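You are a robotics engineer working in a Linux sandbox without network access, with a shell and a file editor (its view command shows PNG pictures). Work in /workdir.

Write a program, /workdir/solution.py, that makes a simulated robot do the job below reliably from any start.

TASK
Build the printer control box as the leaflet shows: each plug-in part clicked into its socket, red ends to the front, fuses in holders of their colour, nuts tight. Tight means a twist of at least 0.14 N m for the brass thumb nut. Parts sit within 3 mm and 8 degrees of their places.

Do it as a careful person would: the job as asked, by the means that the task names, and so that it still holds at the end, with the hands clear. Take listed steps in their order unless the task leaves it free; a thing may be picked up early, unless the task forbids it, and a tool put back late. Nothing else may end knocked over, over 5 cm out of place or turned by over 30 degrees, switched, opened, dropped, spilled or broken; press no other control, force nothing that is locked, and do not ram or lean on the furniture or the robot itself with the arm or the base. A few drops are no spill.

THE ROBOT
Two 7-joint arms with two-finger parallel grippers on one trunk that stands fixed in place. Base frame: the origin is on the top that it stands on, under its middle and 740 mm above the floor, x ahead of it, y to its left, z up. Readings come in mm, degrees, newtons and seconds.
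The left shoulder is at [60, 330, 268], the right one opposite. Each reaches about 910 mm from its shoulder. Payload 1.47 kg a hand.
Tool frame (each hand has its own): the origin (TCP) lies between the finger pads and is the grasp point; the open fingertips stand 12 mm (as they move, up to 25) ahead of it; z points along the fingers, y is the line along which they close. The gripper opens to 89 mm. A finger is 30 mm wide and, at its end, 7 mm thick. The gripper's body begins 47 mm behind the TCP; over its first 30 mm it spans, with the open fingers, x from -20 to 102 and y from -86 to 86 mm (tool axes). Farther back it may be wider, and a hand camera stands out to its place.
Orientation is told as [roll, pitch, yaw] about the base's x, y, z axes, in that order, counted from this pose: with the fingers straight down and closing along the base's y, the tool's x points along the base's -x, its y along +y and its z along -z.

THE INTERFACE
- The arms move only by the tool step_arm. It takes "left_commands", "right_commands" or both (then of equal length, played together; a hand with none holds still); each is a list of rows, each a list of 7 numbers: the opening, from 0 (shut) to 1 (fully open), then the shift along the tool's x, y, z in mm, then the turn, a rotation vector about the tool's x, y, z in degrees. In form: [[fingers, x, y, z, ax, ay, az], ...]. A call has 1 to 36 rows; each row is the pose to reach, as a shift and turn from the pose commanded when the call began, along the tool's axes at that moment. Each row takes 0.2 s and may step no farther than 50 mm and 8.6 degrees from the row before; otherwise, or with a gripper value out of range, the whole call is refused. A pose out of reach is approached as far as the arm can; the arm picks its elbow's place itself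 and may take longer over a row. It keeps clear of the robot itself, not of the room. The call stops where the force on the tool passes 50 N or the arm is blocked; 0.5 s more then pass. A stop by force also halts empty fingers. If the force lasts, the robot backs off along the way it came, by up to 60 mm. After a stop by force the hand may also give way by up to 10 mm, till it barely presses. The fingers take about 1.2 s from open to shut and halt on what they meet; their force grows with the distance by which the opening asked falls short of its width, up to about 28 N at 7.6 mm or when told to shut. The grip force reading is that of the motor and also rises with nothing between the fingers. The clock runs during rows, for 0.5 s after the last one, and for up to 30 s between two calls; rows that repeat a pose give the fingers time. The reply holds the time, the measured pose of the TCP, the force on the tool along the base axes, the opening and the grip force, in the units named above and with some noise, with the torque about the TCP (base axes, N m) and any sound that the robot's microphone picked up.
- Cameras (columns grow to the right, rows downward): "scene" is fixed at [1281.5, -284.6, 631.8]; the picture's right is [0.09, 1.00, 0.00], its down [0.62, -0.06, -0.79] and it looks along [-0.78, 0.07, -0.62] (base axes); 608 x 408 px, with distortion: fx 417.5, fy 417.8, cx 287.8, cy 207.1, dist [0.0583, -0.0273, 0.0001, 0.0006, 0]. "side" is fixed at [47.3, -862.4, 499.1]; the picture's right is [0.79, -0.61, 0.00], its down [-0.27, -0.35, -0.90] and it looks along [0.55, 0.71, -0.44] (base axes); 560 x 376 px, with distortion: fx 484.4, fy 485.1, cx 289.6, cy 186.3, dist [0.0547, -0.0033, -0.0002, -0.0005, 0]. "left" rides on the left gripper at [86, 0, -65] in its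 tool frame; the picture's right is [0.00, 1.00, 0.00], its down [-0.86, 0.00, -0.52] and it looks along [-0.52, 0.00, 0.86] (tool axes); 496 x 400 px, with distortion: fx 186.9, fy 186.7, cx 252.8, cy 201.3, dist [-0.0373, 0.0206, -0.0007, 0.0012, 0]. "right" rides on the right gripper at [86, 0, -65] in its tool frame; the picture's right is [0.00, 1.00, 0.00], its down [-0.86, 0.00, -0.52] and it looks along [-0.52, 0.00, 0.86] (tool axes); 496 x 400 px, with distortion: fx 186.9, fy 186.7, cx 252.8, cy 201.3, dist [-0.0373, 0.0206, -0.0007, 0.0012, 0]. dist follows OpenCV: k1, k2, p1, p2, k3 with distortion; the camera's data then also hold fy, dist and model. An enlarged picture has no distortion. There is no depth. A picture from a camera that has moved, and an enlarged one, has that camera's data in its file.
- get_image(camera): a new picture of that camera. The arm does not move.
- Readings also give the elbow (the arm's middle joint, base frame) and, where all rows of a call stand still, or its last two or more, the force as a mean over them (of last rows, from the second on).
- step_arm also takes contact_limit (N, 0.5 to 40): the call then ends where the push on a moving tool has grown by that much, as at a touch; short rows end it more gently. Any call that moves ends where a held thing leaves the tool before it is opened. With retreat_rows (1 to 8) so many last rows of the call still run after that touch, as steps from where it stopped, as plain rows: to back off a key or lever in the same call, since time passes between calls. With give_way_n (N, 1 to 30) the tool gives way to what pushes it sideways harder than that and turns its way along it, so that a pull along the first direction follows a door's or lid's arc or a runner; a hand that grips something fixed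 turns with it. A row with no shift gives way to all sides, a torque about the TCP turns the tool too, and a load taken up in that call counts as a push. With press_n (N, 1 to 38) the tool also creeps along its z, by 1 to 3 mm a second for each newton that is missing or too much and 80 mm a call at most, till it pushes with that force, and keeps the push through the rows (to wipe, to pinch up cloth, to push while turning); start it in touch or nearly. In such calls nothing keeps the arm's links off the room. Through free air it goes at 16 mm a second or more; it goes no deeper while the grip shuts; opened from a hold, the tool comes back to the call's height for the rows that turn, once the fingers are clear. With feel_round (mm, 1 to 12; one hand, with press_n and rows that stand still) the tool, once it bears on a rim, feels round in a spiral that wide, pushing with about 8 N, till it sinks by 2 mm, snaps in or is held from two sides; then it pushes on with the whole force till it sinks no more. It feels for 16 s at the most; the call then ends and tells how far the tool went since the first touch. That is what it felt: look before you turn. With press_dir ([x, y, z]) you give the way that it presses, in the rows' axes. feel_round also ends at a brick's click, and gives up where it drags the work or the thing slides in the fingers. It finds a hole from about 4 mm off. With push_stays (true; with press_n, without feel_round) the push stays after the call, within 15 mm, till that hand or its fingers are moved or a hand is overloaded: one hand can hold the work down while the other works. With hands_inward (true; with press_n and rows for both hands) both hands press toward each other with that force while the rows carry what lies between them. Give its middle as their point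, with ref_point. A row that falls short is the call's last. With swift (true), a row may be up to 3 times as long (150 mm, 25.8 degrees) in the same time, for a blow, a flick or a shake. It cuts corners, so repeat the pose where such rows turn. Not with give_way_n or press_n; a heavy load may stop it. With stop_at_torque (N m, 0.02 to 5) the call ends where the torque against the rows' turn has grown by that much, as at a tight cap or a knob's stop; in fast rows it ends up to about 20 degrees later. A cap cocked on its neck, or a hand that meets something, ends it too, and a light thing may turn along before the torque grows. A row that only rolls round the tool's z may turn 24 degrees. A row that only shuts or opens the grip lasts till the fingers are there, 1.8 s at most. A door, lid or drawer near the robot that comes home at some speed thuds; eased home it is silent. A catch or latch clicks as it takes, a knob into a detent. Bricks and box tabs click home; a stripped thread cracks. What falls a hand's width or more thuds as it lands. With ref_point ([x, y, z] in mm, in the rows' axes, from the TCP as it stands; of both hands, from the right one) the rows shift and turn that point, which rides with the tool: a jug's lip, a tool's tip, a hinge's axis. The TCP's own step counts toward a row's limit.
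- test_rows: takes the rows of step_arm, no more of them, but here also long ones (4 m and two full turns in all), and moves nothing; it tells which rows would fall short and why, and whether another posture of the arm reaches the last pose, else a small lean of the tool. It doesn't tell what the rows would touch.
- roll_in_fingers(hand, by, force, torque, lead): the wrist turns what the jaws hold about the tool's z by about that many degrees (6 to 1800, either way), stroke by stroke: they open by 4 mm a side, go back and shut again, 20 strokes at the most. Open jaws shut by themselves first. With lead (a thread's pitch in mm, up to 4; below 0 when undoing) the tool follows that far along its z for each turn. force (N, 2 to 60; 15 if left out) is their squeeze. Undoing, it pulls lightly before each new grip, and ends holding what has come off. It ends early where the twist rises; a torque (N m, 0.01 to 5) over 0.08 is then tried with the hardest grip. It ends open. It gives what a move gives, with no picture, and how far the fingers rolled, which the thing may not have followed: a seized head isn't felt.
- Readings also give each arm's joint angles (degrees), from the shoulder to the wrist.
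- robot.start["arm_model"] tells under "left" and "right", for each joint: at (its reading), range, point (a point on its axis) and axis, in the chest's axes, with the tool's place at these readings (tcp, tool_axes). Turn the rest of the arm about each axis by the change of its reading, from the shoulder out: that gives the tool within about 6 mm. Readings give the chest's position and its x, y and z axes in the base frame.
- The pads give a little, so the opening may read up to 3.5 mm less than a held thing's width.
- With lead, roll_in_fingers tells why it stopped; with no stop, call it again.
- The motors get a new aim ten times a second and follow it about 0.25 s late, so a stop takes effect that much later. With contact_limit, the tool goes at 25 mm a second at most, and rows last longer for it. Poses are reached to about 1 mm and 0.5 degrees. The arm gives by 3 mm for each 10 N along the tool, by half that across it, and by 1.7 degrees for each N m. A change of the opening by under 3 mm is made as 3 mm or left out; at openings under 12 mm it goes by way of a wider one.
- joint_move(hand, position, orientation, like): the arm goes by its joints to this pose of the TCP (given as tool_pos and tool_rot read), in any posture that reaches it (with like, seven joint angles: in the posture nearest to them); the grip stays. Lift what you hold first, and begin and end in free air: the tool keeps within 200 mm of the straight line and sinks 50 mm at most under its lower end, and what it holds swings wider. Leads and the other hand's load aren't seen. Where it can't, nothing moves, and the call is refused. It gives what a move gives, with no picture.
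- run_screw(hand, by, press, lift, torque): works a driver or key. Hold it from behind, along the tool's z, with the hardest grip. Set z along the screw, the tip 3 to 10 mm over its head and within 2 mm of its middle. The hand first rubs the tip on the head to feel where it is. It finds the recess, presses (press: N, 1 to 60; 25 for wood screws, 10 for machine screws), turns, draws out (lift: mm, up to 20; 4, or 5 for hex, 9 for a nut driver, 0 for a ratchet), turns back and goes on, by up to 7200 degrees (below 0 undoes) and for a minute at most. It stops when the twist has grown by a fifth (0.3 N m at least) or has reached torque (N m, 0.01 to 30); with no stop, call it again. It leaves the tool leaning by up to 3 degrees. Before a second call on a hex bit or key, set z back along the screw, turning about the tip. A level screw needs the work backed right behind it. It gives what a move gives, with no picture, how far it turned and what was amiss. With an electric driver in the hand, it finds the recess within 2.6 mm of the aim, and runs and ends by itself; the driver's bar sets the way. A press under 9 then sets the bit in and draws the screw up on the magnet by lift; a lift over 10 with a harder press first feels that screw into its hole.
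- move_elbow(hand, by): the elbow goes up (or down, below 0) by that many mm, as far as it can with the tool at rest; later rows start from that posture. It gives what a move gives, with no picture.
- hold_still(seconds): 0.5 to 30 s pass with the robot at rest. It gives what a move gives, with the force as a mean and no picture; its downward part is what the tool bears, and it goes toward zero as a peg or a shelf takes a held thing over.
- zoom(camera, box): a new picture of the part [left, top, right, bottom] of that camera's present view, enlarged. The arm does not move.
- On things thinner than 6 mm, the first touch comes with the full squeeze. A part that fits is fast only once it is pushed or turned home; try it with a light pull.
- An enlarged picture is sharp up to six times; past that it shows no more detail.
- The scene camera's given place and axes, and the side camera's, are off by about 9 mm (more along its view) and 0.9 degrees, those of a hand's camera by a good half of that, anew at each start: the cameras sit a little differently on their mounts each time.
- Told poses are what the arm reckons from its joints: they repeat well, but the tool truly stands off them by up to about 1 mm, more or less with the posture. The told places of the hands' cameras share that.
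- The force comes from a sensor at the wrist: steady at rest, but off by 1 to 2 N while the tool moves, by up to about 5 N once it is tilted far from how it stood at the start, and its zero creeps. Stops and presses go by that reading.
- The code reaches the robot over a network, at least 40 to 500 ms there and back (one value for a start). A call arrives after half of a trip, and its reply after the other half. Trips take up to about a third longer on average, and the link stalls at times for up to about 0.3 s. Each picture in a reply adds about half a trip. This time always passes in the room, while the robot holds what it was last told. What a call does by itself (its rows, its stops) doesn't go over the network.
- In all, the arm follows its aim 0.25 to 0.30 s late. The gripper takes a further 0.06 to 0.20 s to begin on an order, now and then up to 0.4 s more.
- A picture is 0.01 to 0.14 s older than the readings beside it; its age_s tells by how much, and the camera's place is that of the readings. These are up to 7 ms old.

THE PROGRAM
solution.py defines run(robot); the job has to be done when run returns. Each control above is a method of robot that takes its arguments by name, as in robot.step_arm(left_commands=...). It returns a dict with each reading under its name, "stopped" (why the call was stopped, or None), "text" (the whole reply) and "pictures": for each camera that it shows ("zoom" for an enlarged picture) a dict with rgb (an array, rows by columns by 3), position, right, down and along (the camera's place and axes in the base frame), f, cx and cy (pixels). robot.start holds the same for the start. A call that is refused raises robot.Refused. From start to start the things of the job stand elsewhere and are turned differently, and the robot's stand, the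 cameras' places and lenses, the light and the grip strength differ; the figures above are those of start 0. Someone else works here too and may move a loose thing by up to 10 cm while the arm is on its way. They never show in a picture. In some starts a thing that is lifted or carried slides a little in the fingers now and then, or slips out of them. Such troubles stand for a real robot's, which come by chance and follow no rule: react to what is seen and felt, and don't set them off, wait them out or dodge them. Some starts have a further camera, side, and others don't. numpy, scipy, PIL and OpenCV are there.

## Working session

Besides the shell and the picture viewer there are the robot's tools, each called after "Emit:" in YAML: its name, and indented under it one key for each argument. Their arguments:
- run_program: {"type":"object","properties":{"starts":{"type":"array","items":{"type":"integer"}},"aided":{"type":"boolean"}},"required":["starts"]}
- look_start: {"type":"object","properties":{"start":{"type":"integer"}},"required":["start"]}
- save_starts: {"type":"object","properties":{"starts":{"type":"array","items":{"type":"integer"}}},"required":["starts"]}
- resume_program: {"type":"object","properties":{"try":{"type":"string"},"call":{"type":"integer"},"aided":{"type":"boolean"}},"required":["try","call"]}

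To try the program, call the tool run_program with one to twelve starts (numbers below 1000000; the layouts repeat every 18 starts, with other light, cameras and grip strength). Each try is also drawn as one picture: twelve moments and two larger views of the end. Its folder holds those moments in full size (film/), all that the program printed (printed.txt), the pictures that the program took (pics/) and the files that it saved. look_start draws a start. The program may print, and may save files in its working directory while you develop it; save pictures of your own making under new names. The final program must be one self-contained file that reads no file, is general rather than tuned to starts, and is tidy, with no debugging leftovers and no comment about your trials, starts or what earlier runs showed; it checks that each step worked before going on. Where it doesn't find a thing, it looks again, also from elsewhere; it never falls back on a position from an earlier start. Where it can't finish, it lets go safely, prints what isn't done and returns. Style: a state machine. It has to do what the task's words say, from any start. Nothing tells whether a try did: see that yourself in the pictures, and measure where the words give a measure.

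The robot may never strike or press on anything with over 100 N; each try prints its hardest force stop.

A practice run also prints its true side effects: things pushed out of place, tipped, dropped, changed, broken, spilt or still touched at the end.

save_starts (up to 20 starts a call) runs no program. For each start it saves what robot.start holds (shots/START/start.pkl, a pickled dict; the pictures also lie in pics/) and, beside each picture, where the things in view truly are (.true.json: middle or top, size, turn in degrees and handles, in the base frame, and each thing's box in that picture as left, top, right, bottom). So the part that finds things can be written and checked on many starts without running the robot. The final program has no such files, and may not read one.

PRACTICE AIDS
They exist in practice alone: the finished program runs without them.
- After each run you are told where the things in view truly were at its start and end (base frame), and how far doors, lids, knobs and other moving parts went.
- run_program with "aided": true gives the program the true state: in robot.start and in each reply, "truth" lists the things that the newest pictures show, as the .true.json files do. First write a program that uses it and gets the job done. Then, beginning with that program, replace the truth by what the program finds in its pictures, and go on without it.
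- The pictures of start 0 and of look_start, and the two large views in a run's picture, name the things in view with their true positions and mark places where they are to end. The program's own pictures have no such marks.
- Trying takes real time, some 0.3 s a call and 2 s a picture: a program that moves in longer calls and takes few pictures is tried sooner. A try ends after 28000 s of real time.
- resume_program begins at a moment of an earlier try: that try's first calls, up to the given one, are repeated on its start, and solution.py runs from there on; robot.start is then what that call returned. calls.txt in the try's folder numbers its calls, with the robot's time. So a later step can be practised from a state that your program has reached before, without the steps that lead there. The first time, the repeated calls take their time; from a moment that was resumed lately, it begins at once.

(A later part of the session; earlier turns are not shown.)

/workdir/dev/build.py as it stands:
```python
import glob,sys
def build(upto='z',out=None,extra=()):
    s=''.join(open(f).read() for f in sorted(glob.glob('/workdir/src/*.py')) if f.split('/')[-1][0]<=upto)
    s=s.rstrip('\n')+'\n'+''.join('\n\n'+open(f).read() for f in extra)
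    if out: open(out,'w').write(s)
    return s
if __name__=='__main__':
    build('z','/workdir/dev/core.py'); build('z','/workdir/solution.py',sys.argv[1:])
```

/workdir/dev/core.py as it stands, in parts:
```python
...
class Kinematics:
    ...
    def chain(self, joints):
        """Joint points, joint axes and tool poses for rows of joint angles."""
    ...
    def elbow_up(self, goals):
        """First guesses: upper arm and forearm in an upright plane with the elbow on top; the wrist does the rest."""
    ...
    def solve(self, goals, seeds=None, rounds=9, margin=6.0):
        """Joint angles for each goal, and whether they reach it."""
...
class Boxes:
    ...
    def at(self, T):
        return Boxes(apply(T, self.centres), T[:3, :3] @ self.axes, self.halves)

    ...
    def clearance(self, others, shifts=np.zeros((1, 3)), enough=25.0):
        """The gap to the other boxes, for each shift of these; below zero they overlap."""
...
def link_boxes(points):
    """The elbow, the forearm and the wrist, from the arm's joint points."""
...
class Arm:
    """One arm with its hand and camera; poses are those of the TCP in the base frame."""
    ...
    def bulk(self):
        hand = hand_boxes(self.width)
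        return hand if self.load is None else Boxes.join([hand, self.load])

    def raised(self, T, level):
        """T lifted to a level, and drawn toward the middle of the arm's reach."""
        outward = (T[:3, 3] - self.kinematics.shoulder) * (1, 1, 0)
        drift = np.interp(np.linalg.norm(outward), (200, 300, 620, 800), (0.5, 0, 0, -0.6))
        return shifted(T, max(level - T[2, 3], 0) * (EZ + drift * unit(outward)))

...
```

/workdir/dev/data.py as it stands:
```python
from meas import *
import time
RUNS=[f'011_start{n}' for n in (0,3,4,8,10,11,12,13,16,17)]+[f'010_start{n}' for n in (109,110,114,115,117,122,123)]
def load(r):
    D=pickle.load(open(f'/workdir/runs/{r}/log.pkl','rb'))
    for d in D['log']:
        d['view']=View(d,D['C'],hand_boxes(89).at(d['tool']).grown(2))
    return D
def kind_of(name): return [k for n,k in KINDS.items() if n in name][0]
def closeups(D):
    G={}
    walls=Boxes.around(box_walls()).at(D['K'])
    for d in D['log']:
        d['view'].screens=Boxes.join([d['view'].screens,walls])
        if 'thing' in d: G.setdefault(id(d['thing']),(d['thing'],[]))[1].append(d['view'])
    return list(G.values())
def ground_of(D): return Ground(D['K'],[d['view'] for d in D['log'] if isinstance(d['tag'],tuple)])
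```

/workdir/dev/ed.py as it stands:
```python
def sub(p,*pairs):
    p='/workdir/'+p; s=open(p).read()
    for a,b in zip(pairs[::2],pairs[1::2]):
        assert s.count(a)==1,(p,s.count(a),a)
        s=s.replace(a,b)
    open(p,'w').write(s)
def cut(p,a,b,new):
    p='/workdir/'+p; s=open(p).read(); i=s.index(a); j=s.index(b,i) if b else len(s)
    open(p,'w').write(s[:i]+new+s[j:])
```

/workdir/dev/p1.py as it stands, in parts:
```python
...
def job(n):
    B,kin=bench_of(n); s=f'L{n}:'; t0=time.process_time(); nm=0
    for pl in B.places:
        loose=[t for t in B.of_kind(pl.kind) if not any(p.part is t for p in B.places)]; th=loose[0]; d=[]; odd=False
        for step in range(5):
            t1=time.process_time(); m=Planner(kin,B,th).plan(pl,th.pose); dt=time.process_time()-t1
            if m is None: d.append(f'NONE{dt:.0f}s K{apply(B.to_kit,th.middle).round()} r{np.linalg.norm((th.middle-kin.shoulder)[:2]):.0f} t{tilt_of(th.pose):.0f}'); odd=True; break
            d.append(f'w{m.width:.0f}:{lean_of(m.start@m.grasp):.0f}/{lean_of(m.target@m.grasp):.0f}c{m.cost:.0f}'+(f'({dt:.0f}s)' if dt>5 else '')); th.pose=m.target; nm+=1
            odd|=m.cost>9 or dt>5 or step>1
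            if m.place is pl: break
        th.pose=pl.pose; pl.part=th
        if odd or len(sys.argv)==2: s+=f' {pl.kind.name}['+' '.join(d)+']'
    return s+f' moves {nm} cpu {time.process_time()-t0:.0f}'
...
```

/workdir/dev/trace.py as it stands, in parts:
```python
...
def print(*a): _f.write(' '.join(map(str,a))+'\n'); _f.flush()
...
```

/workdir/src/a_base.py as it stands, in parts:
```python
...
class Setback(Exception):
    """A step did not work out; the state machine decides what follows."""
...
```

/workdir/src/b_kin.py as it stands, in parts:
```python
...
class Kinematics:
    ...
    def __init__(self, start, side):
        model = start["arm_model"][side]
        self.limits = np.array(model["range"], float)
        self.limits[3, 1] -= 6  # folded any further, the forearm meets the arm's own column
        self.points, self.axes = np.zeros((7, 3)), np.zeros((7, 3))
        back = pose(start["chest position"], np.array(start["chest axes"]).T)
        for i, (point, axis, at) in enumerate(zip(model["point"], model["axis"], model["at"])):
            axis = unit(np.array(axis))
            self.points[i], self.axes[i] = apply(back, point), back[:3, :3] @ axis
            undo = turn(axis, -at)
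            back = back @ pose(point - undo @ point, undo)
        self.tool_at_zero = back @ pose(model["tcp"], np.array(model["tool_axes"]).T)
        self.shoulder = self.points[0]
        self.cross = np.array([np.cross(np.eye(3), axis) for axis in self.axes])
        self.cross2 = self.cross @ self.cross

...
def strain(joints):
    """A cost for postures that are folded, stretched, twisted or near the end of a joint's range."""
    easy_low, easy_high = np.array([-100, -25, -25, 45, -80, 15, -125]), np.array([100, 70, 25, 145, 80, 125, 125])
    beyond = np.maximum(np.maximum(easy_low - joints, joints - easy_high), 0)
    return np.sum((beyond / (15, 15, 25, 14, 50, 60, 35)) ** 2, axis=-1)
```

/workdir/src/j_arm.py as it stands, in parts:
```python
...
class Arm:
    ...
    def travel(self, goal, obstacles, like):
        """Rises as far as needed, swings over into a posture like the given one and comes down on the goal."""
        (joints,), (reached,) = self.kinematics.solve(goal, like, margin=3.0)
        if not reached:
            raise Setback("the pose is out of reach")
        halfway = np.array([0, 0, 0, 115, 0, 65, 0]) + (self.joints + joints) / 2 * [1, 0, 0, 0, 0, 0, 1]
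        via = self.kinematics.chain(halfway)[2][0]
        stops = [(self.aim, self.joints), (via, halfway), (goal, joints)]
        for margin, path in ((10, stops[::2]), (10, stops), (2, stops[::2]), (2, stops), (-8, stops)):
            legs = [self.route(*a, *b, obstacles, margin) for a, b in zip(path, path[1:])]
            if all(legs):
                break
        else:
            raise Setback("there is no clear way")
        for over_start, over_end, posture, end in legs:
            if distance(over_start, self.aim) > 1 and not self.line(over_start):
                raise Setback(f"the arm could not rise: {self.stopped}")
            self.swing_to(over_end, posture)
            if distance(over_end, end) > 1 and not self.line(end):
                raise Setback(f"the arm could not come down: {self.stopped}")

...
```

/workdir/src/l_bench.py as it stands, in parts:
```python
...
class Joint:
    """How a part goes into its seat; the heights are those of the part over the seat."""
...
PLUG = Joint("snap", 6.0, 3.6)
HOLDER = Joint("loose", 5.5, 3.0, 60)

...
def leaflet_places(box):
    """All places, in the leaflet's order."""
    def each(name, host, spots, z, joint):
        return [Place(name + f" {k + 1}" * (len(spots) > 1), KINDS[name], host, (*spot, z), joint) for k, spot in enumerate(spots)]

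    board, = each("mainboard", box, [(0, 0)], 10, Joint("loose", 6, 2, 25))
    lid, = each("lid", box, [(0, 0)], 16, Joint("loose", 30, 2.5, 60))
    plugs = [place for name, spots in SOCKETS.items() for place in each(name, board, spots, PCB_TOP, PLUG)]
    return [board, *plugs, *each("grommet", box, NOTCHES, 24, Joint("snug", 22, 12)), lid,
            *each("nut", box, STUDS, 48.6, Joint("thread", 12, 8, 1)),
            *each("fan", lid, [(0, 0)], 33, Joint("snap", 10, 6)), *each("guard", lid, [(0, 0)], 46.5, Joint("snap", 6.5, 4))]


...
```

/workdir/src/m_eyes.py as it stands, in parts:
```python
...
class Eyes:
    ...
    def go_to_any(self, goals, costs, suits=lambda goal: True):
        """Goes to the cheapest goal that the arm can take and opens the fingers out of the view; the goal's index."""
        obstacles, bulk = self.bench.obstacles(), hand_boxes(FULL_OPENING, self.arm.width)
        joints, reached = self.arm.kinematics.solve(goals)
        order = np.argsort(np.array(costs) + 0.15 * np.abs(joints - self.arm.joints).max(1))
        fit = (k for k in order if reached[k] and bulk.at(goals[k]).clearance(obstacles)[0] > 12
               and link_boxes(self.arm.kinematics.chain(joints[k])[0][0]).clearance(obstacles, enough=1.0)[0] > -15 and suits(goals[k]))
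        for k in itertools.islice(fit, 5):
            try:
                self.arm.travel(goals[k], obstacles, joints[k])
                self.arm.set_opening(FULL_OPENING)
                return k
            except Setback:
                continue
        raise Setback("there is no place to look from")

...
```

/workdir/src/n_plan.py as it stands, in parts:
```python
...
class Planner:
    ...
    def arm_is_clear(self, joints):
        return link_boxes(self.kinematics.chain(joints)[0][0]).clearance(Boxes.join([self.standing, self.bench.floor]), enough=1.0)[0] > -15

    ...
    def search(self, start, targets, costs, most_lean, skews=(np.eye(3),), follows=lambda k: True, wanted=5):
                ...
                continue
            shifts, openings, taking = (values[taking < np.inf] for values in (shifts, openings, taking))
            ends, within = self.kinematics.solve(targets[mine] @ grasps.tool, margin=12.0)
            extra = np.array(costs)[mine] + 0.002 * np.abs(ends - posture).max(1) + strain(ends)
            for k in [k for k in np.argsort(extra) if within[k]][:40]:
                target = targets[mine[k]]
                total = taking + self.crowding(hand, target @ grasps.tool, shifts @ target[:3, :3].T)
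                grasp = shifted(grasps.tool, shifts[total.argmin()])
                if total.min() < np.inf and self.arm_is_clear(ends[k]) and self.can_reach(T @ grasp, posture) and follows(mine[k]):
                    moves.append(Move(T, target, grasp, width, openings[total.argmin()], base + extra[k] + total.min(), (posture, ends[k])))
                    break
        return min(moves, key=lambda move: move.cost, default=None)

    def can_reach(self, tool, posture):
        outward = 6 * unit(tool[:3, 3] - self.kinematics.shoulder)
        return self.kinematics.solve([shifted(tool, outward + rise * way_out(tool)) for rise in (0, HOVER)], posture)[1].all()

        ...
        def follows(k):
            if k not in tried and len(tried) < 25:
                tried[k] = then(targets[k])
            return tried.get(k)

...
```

```bash
cd /workdir && PYTHONPATH=dev python3 - <<'EOF'
from ed import *
sub('src/j_arm.py','''        (joints,), (reached,) = self.kinematics.solve(goal, like, margin=3.0)
        if not reached:
            raise Setback("the pose is out of reach")
''','''        postures, reached = self.kinematics.solve([goal, goal], [like, self.kinematics.elbow_up(goal[None])[0]], 20, 4.0)
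        if not reached.any():
            raise Setback("the pose is out of reach")
        joints = postures[np.argmax(reached)]
''')
sub('src/n_plan.py','''                if total.min() < np.inf and self.arm_is_clear(ends[k]) and self.can_reach(T @ grasp, posture) and follows(mine[k]):''',
'''                if (total.min() < np.inf and self.arm_is_clear(ends[k]) and self.can_reach(T @ grasp, posture)
                        and self.can_reach(target @ grasp, ends[k]) and follows(mine[k])):''')
EOF
python3 dev/build.py dev/trace.py && time OMP_NUM_THREADS=1 python3 dev/mock.py 3 6 14 7 | cut -c1-200
```

```text
L3: moves 36 The control box is built. | END 1749.4486457717735 cpu 26.452113562
L6: moves 35 yellow fuse: no grasp reaches the part | The control box is built. | END 1758.8769601530676 cpu 92.910524298
L14: moves 34 The control box is built. | END 1674.576188879574 cpu 21.027179611
L7: moves 12 driver 5: there is no clear way | driver 5: there is no clear way | driver 5: there is no clear way | driver 5: there is no clear way | driver 5: there is no clear way | driver 5: there i
real	1m33.789s
user	2m35.153s
sys	0m0.745s
```

```bash
cd /workdir && grep -A400 "== yellow" /tmp/mock/6/log.txt | grep -E "^ ?[^ ]|plan|inspect" | head -14 | cut -c1-90; grep -m1 -B12 "no clear" /tmp/mock/7/log.txt | grep -v "pic\|approach" | tail -7| cut -c1-120
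```

```text
== yellow fuse call 734 t 1131 cpu 13
  inspect 1.00 (187.9 -31.0 3.2) t89 y24 err(1.4 0.8 0.7) tt90
yellow fuse: no grasp reaches the part
== yellow fuse call 740 t 1142 cpu 50
  inspect 1.00 (187.9 -31.0 3.2) t89 y24 err(1.4 0.8 0.7) tt90
  inspect 1.00 (136.0 -66.5 -0.7) t2 y180 err(1.2 -0.3 -1.2) tt0
== yellow fuse call 765 t 1185 cpu 89
  inspect 1.00 (187.9 -31.0 3.2) t89 y24 err(1.4 0.8 0.7) tt90
  plan w19 open29 69/20 c12.6 -> spare holder
  inspect 1.00 (135.0 -66.0 -0.0) t0 y-0 err(-49.7 -24.4 7.4) tt90
  plan w6 open16 0/0 c4.0 -> yellow fuse
== red fuse call 836 t 1299 cpu 90
  inspect 1.00 (60.0 -110.0 0.0) t0 y-168 err(-74.5 -43.8 -0.6) tt0
  plan w6 open16 0/0 c1.6 -> red fuse
   #380 557s reach/travel step  (-374.6 -41.3 53.9) F(0.0 0.0 0.0) w37.4 
  refind True 1.05 d(0.0 0.0 0.0)(0.0 0.0 0.0) (-382.0 -29.7 -0.2) t105 y159 err(1.7 -1.1 -0.7) tt106
   #385 564s grip/set_opening step  (-374.6 -41.1 22.5) F(0.0 0.0 0.0) w21.7 
   #386 566s grip/lift step  (-374.6 -41.6 27.4) F(0.0 0.0 0.0) w21.7 
   #387 567s lift/rise step  (-374.4 -42.4 53.6) F(0.0 0.0 0.0) w21.7 
  study_hold 0.80 d(tool)(-0.0 0.0 -0.0)(0.0 0.0 -0.0) w21.7 err(1.7 -1.2 30.6) tt106
driver 5: there is no clear way
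```

```bash
cd /workdir && PYTHONPATH=dev python3 - <<'EOF'
from ed import *
sub('src/l_bench.py','HOLDER = Joint','BLADES = Joint("snap", 6.5, 4.0, 25)\nHOLDER = Joint','PCB_TOP, PLUG)]','PCB_TOP, BLADES if "fuse" in name else PLUG)]')
EOF
cat > /tmp/dbg.py <<'EOF'
_route=Arm.route
def route(self,start,sj,goal,joints,obstacles,margin):
    r=_route(self,start,sj,goal,joints,obstacles,margin)
    if r is None and margin<0:
        for rise in (0,50,150):
            ends=[self.raised(T,max(start[2,3],goal[2,3])+rise) for T in (start,goal)]
            q,ok=self.kinematics.solve(ends,np.array([sj,joints]),margin=1.); print('DBG',sj.round(),start[:3,3].round(),goal[:3,3].round(),q.round().tolist(),ok)
            pts,_,tools=self.kinematics.chain(np.linspace(*q,8)); print('DBG',[round(self.bulk().at(t).clearance(obstacles)[0]) for t in tools],[round(link_boxes(p).clearance(obstacles)[0]) for p in pts])
    return r
Arm.route=route
EOF
python3 dev/build.py dev/trace.py /tmp/dbg.py && OMP_NUM_THREADS=1 python3 dev/mock.py 6 7 | cut -c1-100; grep -m6 DBG /tmp/mock/7/log.txt
```

```text
L6: moves 35 yellow fuse: no grasp reaches the part | The control box is built. | END 1759.076957712
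L7: moves 12 DBG [-175.    2.  175.  163.   20.   73. -175.] [ 141. -256.   68.] [   6. -799.  240.]
DBG [-175.    2.  175.  163.   20.   73. -175.] [ 141. -256.   68.] [   6. -799.  240.] [[-174.0, 13.0, 174.0, 143.0, 22.0, 105.0, -174.0], [-96.0, -0.0, -0.0, 115.0, 0.0, 65.0, -153.0]] [False  True]
DBG [25, 25, 25, 25, 25, 25, 25, 25] [25, 25, 25, 25, 25, 25, 25, 25]
DBG [-175.    2.  175.  163.   20.   73. -175.] [ 141. -256.   68.] [   6. -799.  240.] [[-174.0, 12.0, 174.0, 135.0, 22.0, 112.0, -174.0], [-96.0, -1.0, 0.0, 108.0, -0.0, 73.0, -153.0]] [False  True]
DBG [25, 25, 25, 25, 25, 25, 25, 25] [25, 25, 25, 25, 25, 25, 25, 25]
DBG [-175.    2.  175.  163.   20.   73. -175.] [ 141. -256.   68.] [   6. -799.  240.] [[-174.0, 9.0, 174.0, 117.0, 24.0, 126.0, -174.0], [-96.0, 0.0, 0.0, 90.0, -0.0, 90.0, -153.0]] [False  True]
DBG [25, 25, 25, 25, 25, 25, 25, 25] [25, 25, 25, 25, 25, 25, 25, 25]
```

```bash
cd /workdir && PYTHONPATH=dev python3 - <<'EOF'
from ed import *
sub('src/b_kin.py',"        self.limits[3, 1] -= 6  # folded any further, the forearm meets the arm's own column\n","",
'** 2, axis=-1)','** 2, axis=-1) + (np.maximum(beyond[..., 6] - 27, 0) / 5) ** 2')
sub('src/m_eyes.py','self.arm.kinematics.solve(goals)','self.arm.kinematics.solve(goals, margin=12.0)','np.array(costs) + 0.15','np.array(costs) + 5 * strain(joints) + 0.15')
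sub('dev/p1.py',"c{m.cost:.0f}'+","c{m.cost:.0f}'+(str(np.array(m.postures).round().astype(int).tolist()).replace(' ','').replace('[','(').replace(']',')') if strain(np.array(m.postures)).max()>3 else '')+","odd|=m.cost>9","odd|=strain(np.array(m.postures)).max()>3 or m.cost>9")
EOF
python3 dev/build.py; cd dev; OMP_NUM_THREADS=1 python3 p1.py | grep -oE "^L[0-9]+|[a-z]+\[[^]]*(NONE|\(|c[2-9][0-9])[^]]*\]|moves.*" | tr '\n' ' ' | sed 's/ L/\nL/g'
```

```text
L0 terminal[w15:29/30c5 w15:15/75c17((13,20,16,133,-18,14,-166),(-23,72,0,57,49,111,-143)) w15:0/0c1] terminal[w15:29/60c11((-6,-13,0,171,82,23,52),(-19,70,0,51,43,102,-137)) w12:5/5c5] moves 33 cpu 9
L1 driver[w13:54/40c23((110,22,-36,146,5,69,166),(-22,20,0,130,52,53,38)) w13:0/0c1] terminal[w15:28/65c13((52,-15,16,172,128,9,48),(-28,58,0,77,53,90,-141)) w15:0/0c2] terminal[w15:17/75c10 w12:0/0c8((-5,30,0,108,0,42,-5),(0,13,6,132,-2,35,-163))] fuse[w19:71/20c23((-20,34,-5,132,109,69,-166),(-2,57,0,59,2,84,6)) w6:0/0c2] moves 35 cpu 12
L2 relay[w19:19/15c7((47,-17,0,170,-3,46,-4),(18,39,0,92,2,63,7)) w19:25/65c9 w19:0/0c1] terminal[w21:21/20c5 w15:25/65c10 w12:0/0c8((-2,39,0,93,0,48,-2),(-13,16,14,129,-7,36,-163))] terminal[w15:23/70c7 w12:0/0c8((-9,34,0,101,0,44,-9),(-13,13,14,134,-6,34,-163))] fuse[w6:2/0c8((-9,-18,15,172,14,24,94),(3,6,0,143,0,31,105))] grommet[w24:60/35c25((36,20,-30,154,30,71,166),(3,53,0,72,-30,77,136)) w24:50/40c7 w12:0/0c1] guard[w47:5/5c9((64,-32,-61,172,-51,41,-2),(5,12,0,124,2,48,15))] moves 36 cpu 11
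L3 driver[w13:1/5c7 w13:55/35c11((10,44,0,166,8,-85,5),(6,7,0,146,42,52,32)) w13:0/0c2] driver[w22:30/25c9((14,-14,5,172,34,47,-8),(9,8,0,143,35,44,41)) w13:15/75c11 w13:0/0c1] relay[w22:31/30c8 w15:15/75c19((46,-3,-29,165,-17,3,-166),(-22,64,0,72,56,100,-144)) w19:0/0c1] terminal[w15:28/65c10 w12:5/5c7((3,24,0,119,3,32,160),(12,23,0,117,1,46,11))] terminal[w15:22/70c8 w12:5/5c7((3,24,0,119,3,32,160),(11,26,0,111,1,48,10))] fuse[w19:1/0c6(6s) w19:75/15c30((-90,47,47,147,60,45,-166),(-1,37,9,102,-14,27,-163)) w6:0/0c2] moves 36 cpu 15
L4 driver[w13:69/25c22((4,27,-49,168,70,86,166),(-5,24,0,122,49,23,91)) w13:0/0c2] terminal[w21:30/25c10((20,-13,0,171,20,50,21),(30,5,0,147,-36,43,-40)) w15:20/70c9 w12:0/0c8((-2,30,0,107,0,43,-2),(-5,19,13,123,-7,39,-163))] moves 31 cpu 7
L6 driver[w13:58/35c16((51,18,-20,148,-19,70,166),(-19,21,0,128,71,31,58)) w13:0/0c1] driver[w13:18/75c14((4,-17,11,172,48,28,56),(-34,74,0,54,48,112,-142)) w13:0/0c1] terminal[w15:29/30c5 w15:15/75c19((13,-5,-29,167,-21,2,-166),(-35,73,0,56,55,106,-139)) w12:0/0c8((-11,30,0,107,0,42,-11),(-23,13,22,133,-9,35,-163))] terminal[w15:17/75c8 w12:0/0c8((-11,30,0,107,0,42,-11),(-21,17,20,128,-9,37,-163))] fuse[NONE39s K[186. -41.   3.] moves 33 cpu 45
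L7 driver[w13:60/35c23((-47,17,10,151,63,62,-166),(-28,11,0,140,45,50,36)) w13:0/0c2] driver[w22:35/35c19((12,-13,12,172,18,55,6),(-12,43,0,91,44,56,60)) w13:20/70c14 w13:0/0c1] terminal[w15:38/55c13 w12:0/0c8((0,40,0,91,0,49,0),(-16,10,16,137,-5,34,-163))] terminal[w15:18/75c9 w12:0/0c8((-11,48,0,76,0,56,9),(-16,13,15,132,-6,35,-163))] fuse[w19:14/15c9 w19:70/20c17((-43,36,0,127,71,75,-162),(-8,51,0,69,2,79,5)) w6:0/0c2] moves 37 cpu 17
L8 relay[w19:22/25c7((79,-15,0,170,-22,44,152),(-8,26,-2,124,-48,10,66)) w19:20/70c7 w19:0/0c1] wifi[w16:10/10c30((77,-82,-76,172,-73,94,14),(0,22,0,119,16,38,92))] terminal[w15:22/70c7 w12:0/0c8((-9,37,0,96,0,48,11),(-5,18,6,123,-3,38,-163))] terminal[w15:50/50c14 w15:25/65c7 w12:0/0c8((-9,37,0,96,0,48,-9),(-3,15,5,128,-2,37,-163))] moves 34 cpu 10
L9 driver[w22:28/30c9((-35,-15,11,172,39,45,29),(35,11,0,139,-31,52,-31)) w13:15/75c11 w13:0/0c1] terminal[w15:32/60c9 w12:0/0c8((-1,35,0,98,0,46,-1),(3,16,7,127,-3,37,-163))] moves 35 cpu 11
L10 driver[w13:74/20c19((64,28,26,164,-67,81,-166),(34,20,0,130,-40,17,-109)) w13:0/0c2] relay[w22:40/40c7 w19:15/75c19((20,-2,-12,165,11,2,166),(-21,70,0,61,50,108,-143)) w19:0/0c1] terminal[w15:31/60c7 w12:0/0c8((4,27,0,114,0,40,-16),(1,21,12,120,-7,39,-163))] terminal[w15:18/75c8 w12:0/0c8((4,27,0,114,0,40,-16),(1,25,12,115,-8,41,-163))] fuse[w20:2/0c7(6s) w19:75/15c30((-91,48,49,148,60,43,-166),(-1,38,9,100,-15,28,-163)) w6:0/0c2] moves 34 cpu 15
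L11 driver[w13:69/25c22((-31,31,0,133,56,77,-166),(36,15,0,134,-47,34,-64)) w13:0/0c2] driver[w13:74/20c18((-12,39,-46,155,70,98,166),(20,19,0,126,30,43,57)) w13:0/0c1] terminal[w12:35/35c12((69,-11,0,170,-9,55,-4),(26,43,0,87,3,85,5)) w12:60/30c10((37,46,0,157,15,-81,6),(33,12,0,140,-70,25,-62)) w12:0/0c2] moves 34 cpu 9
L12 terminal[w15:17/75c8 w12:0/0c8((14,37,0,97,0,46,14),(17,19,7,125,-4,37,-163))] terminal[w21:14/15c4 w15:20/70c16((12,29,2,121,-11,10,-166),(-9,72,0,55,56,99,-135)) w12:0/0c8((14,37,0,97,0,46,-6),(19,15,6,130,-3,35,-163))] fuse[w19:70/20c24((-16,38,5,123,32,84,-166),(45,-5,13,169,99,-14,128)) w6:0/0c6] guard[w47:5/5c8((86,-25,-51,172,-41,36,-11),(31,14,0,124,-7,45,-65))] moves 34 cpu 11
L13 wifi[w13:10/10c14((36,-23,-23,172,-21,40,-5),(12,19,0,127,-7,24,-158))] terminal[w15:19/75c13 w12:0/0c8((7,43,0,86,0,51,7),(-2,19,11,123,-6,38,-163))] terminal[w15:2/0c1 w15:15/75c8 w12:0/0c8((-1,38,0,95,0,47,-1),(-1,16,11,129,-5,36,-163))] guard[w47:17/5c8((-49,-20,36,172,43,41,-48),(13,16,0,119,2,50,15))] moves 35 cpu 11
L14 driver[w13:18/75c15((-50,-33,54,172,-125,-21,-22),(-27,61,0,78,52,101,-148)) w13:0/0c1] driver[w13:24/70c13((44,-17,0,170,-22,47,-22),(-22,74,0,49,40,115,-145)) w13:0/0c1] terminal[w15:17/75c13((49,-23,-53,172,-77,26,-81),(-25,75,0,52,48,113,-142)) w12:5/5c4] fuse[w20:2/0c7 w19:70/20c22((7,33,-33,145,116,83,-166),(2,50,0,71,3,78,7)) w6:0/0c2] moves 33 cpu 11
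L15 driver[w21:44/50c21((-32,10,0,150,19,62,-165),(9,48,0,86,35,85,-147)) w13:50/40c7 w13:0/0c1] relay[w19:13/10c2 w19:30/60c18((29,19,-8,148,-21,-18,-166),(-14,59,0,73,59,80,-133)) w19:0/0c1] terminal[w15:18/75c13((-35,-19,34,172,-114,-14,-73),(-29,59,0,83,74,84,-143)) w12:0/0c8((-5,39,0,92,0,49,15),(-6,12,13,134,-5,34,-163))] moves 32 cpu 8
L16 driver[w13:38/55c12((-9,-11,0,169,50,49,26),(1,40,0,102,47,78,-147)) w13:0/0c1] driver[w22:4/0c5 w13:15/75c18((15,14,7,141,-13,10,-166),(-34,68,0,65,48,108,-146)) w13:0/0c1] driver[w13:19/75c12((37,-19,0,170,14,46,25),(-34,68,0,65,48,108,-146)) w13:0/0c1] terminal[w15:29/30c14((-43,-47,75,172,58,78,-13),(21,42,0,89,5,79,8)) w15:20/70c8 w12:0/0c2] fuse[w19:2/0c11 w19:70/20c18((-35,34,0,130,99,67,-163),(-7,55,0,61,3,83,7)) w6:0/0c2] moves 37 cpu 16
L17 driver[w15:16/0c5 w13:15/75c19((-14,2,44,159,-15,5,-166),(-33,70,0,61,56,103,-140)) w13:0/0c1] wifi[w16:31/30c8((19,-18,0,171,-1,59,0),(20,19,0,126,27,58,31)) w16:0/0c2] terminal[w15:2/0c3 w15:15/75c21((2,3,27,158,-15,4,-166),(-26,58,0,85,76,82,-143)) w12:5/5c7((-2,37,0,97,-2,41,-160),(1,20,0,121,1,45,10))] terminal[w15:4/0c1 w15:20/70c7 w12:0/0c8((-9,36,0,98,0,46,-9),(-15,14,17,131,-7,36,-163))] guard[w47:36/25c9((-59,-13,7,172,19,56,-3),(21,17,0,130,15,56,20)) w47:0/0c2] moves 37 cpu 14 
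```

```bash
cd /workdir && ls && wc -l src/*.py
```

```text
dev
pics
runs
shots
solution.py
src
start0
   104 src/a_base.py
    84 src/b_kin.py
   148 src/c_shapes.py
   123 src/d_models.py
   153 src/e_vision.py
    95 src/f_colour.py
    96 src/g_boxes.py
    87 src/g_kinds.py
   151 src/h_search.py
   194 src/j_arm.py
    69 src/k_find.py
   231 src/l_bench.py
    91 src/m_eyes.py
   230 src/n_plan.py
   155 src/o_hands.py
   207 src/p_job.py
  2218 total
```

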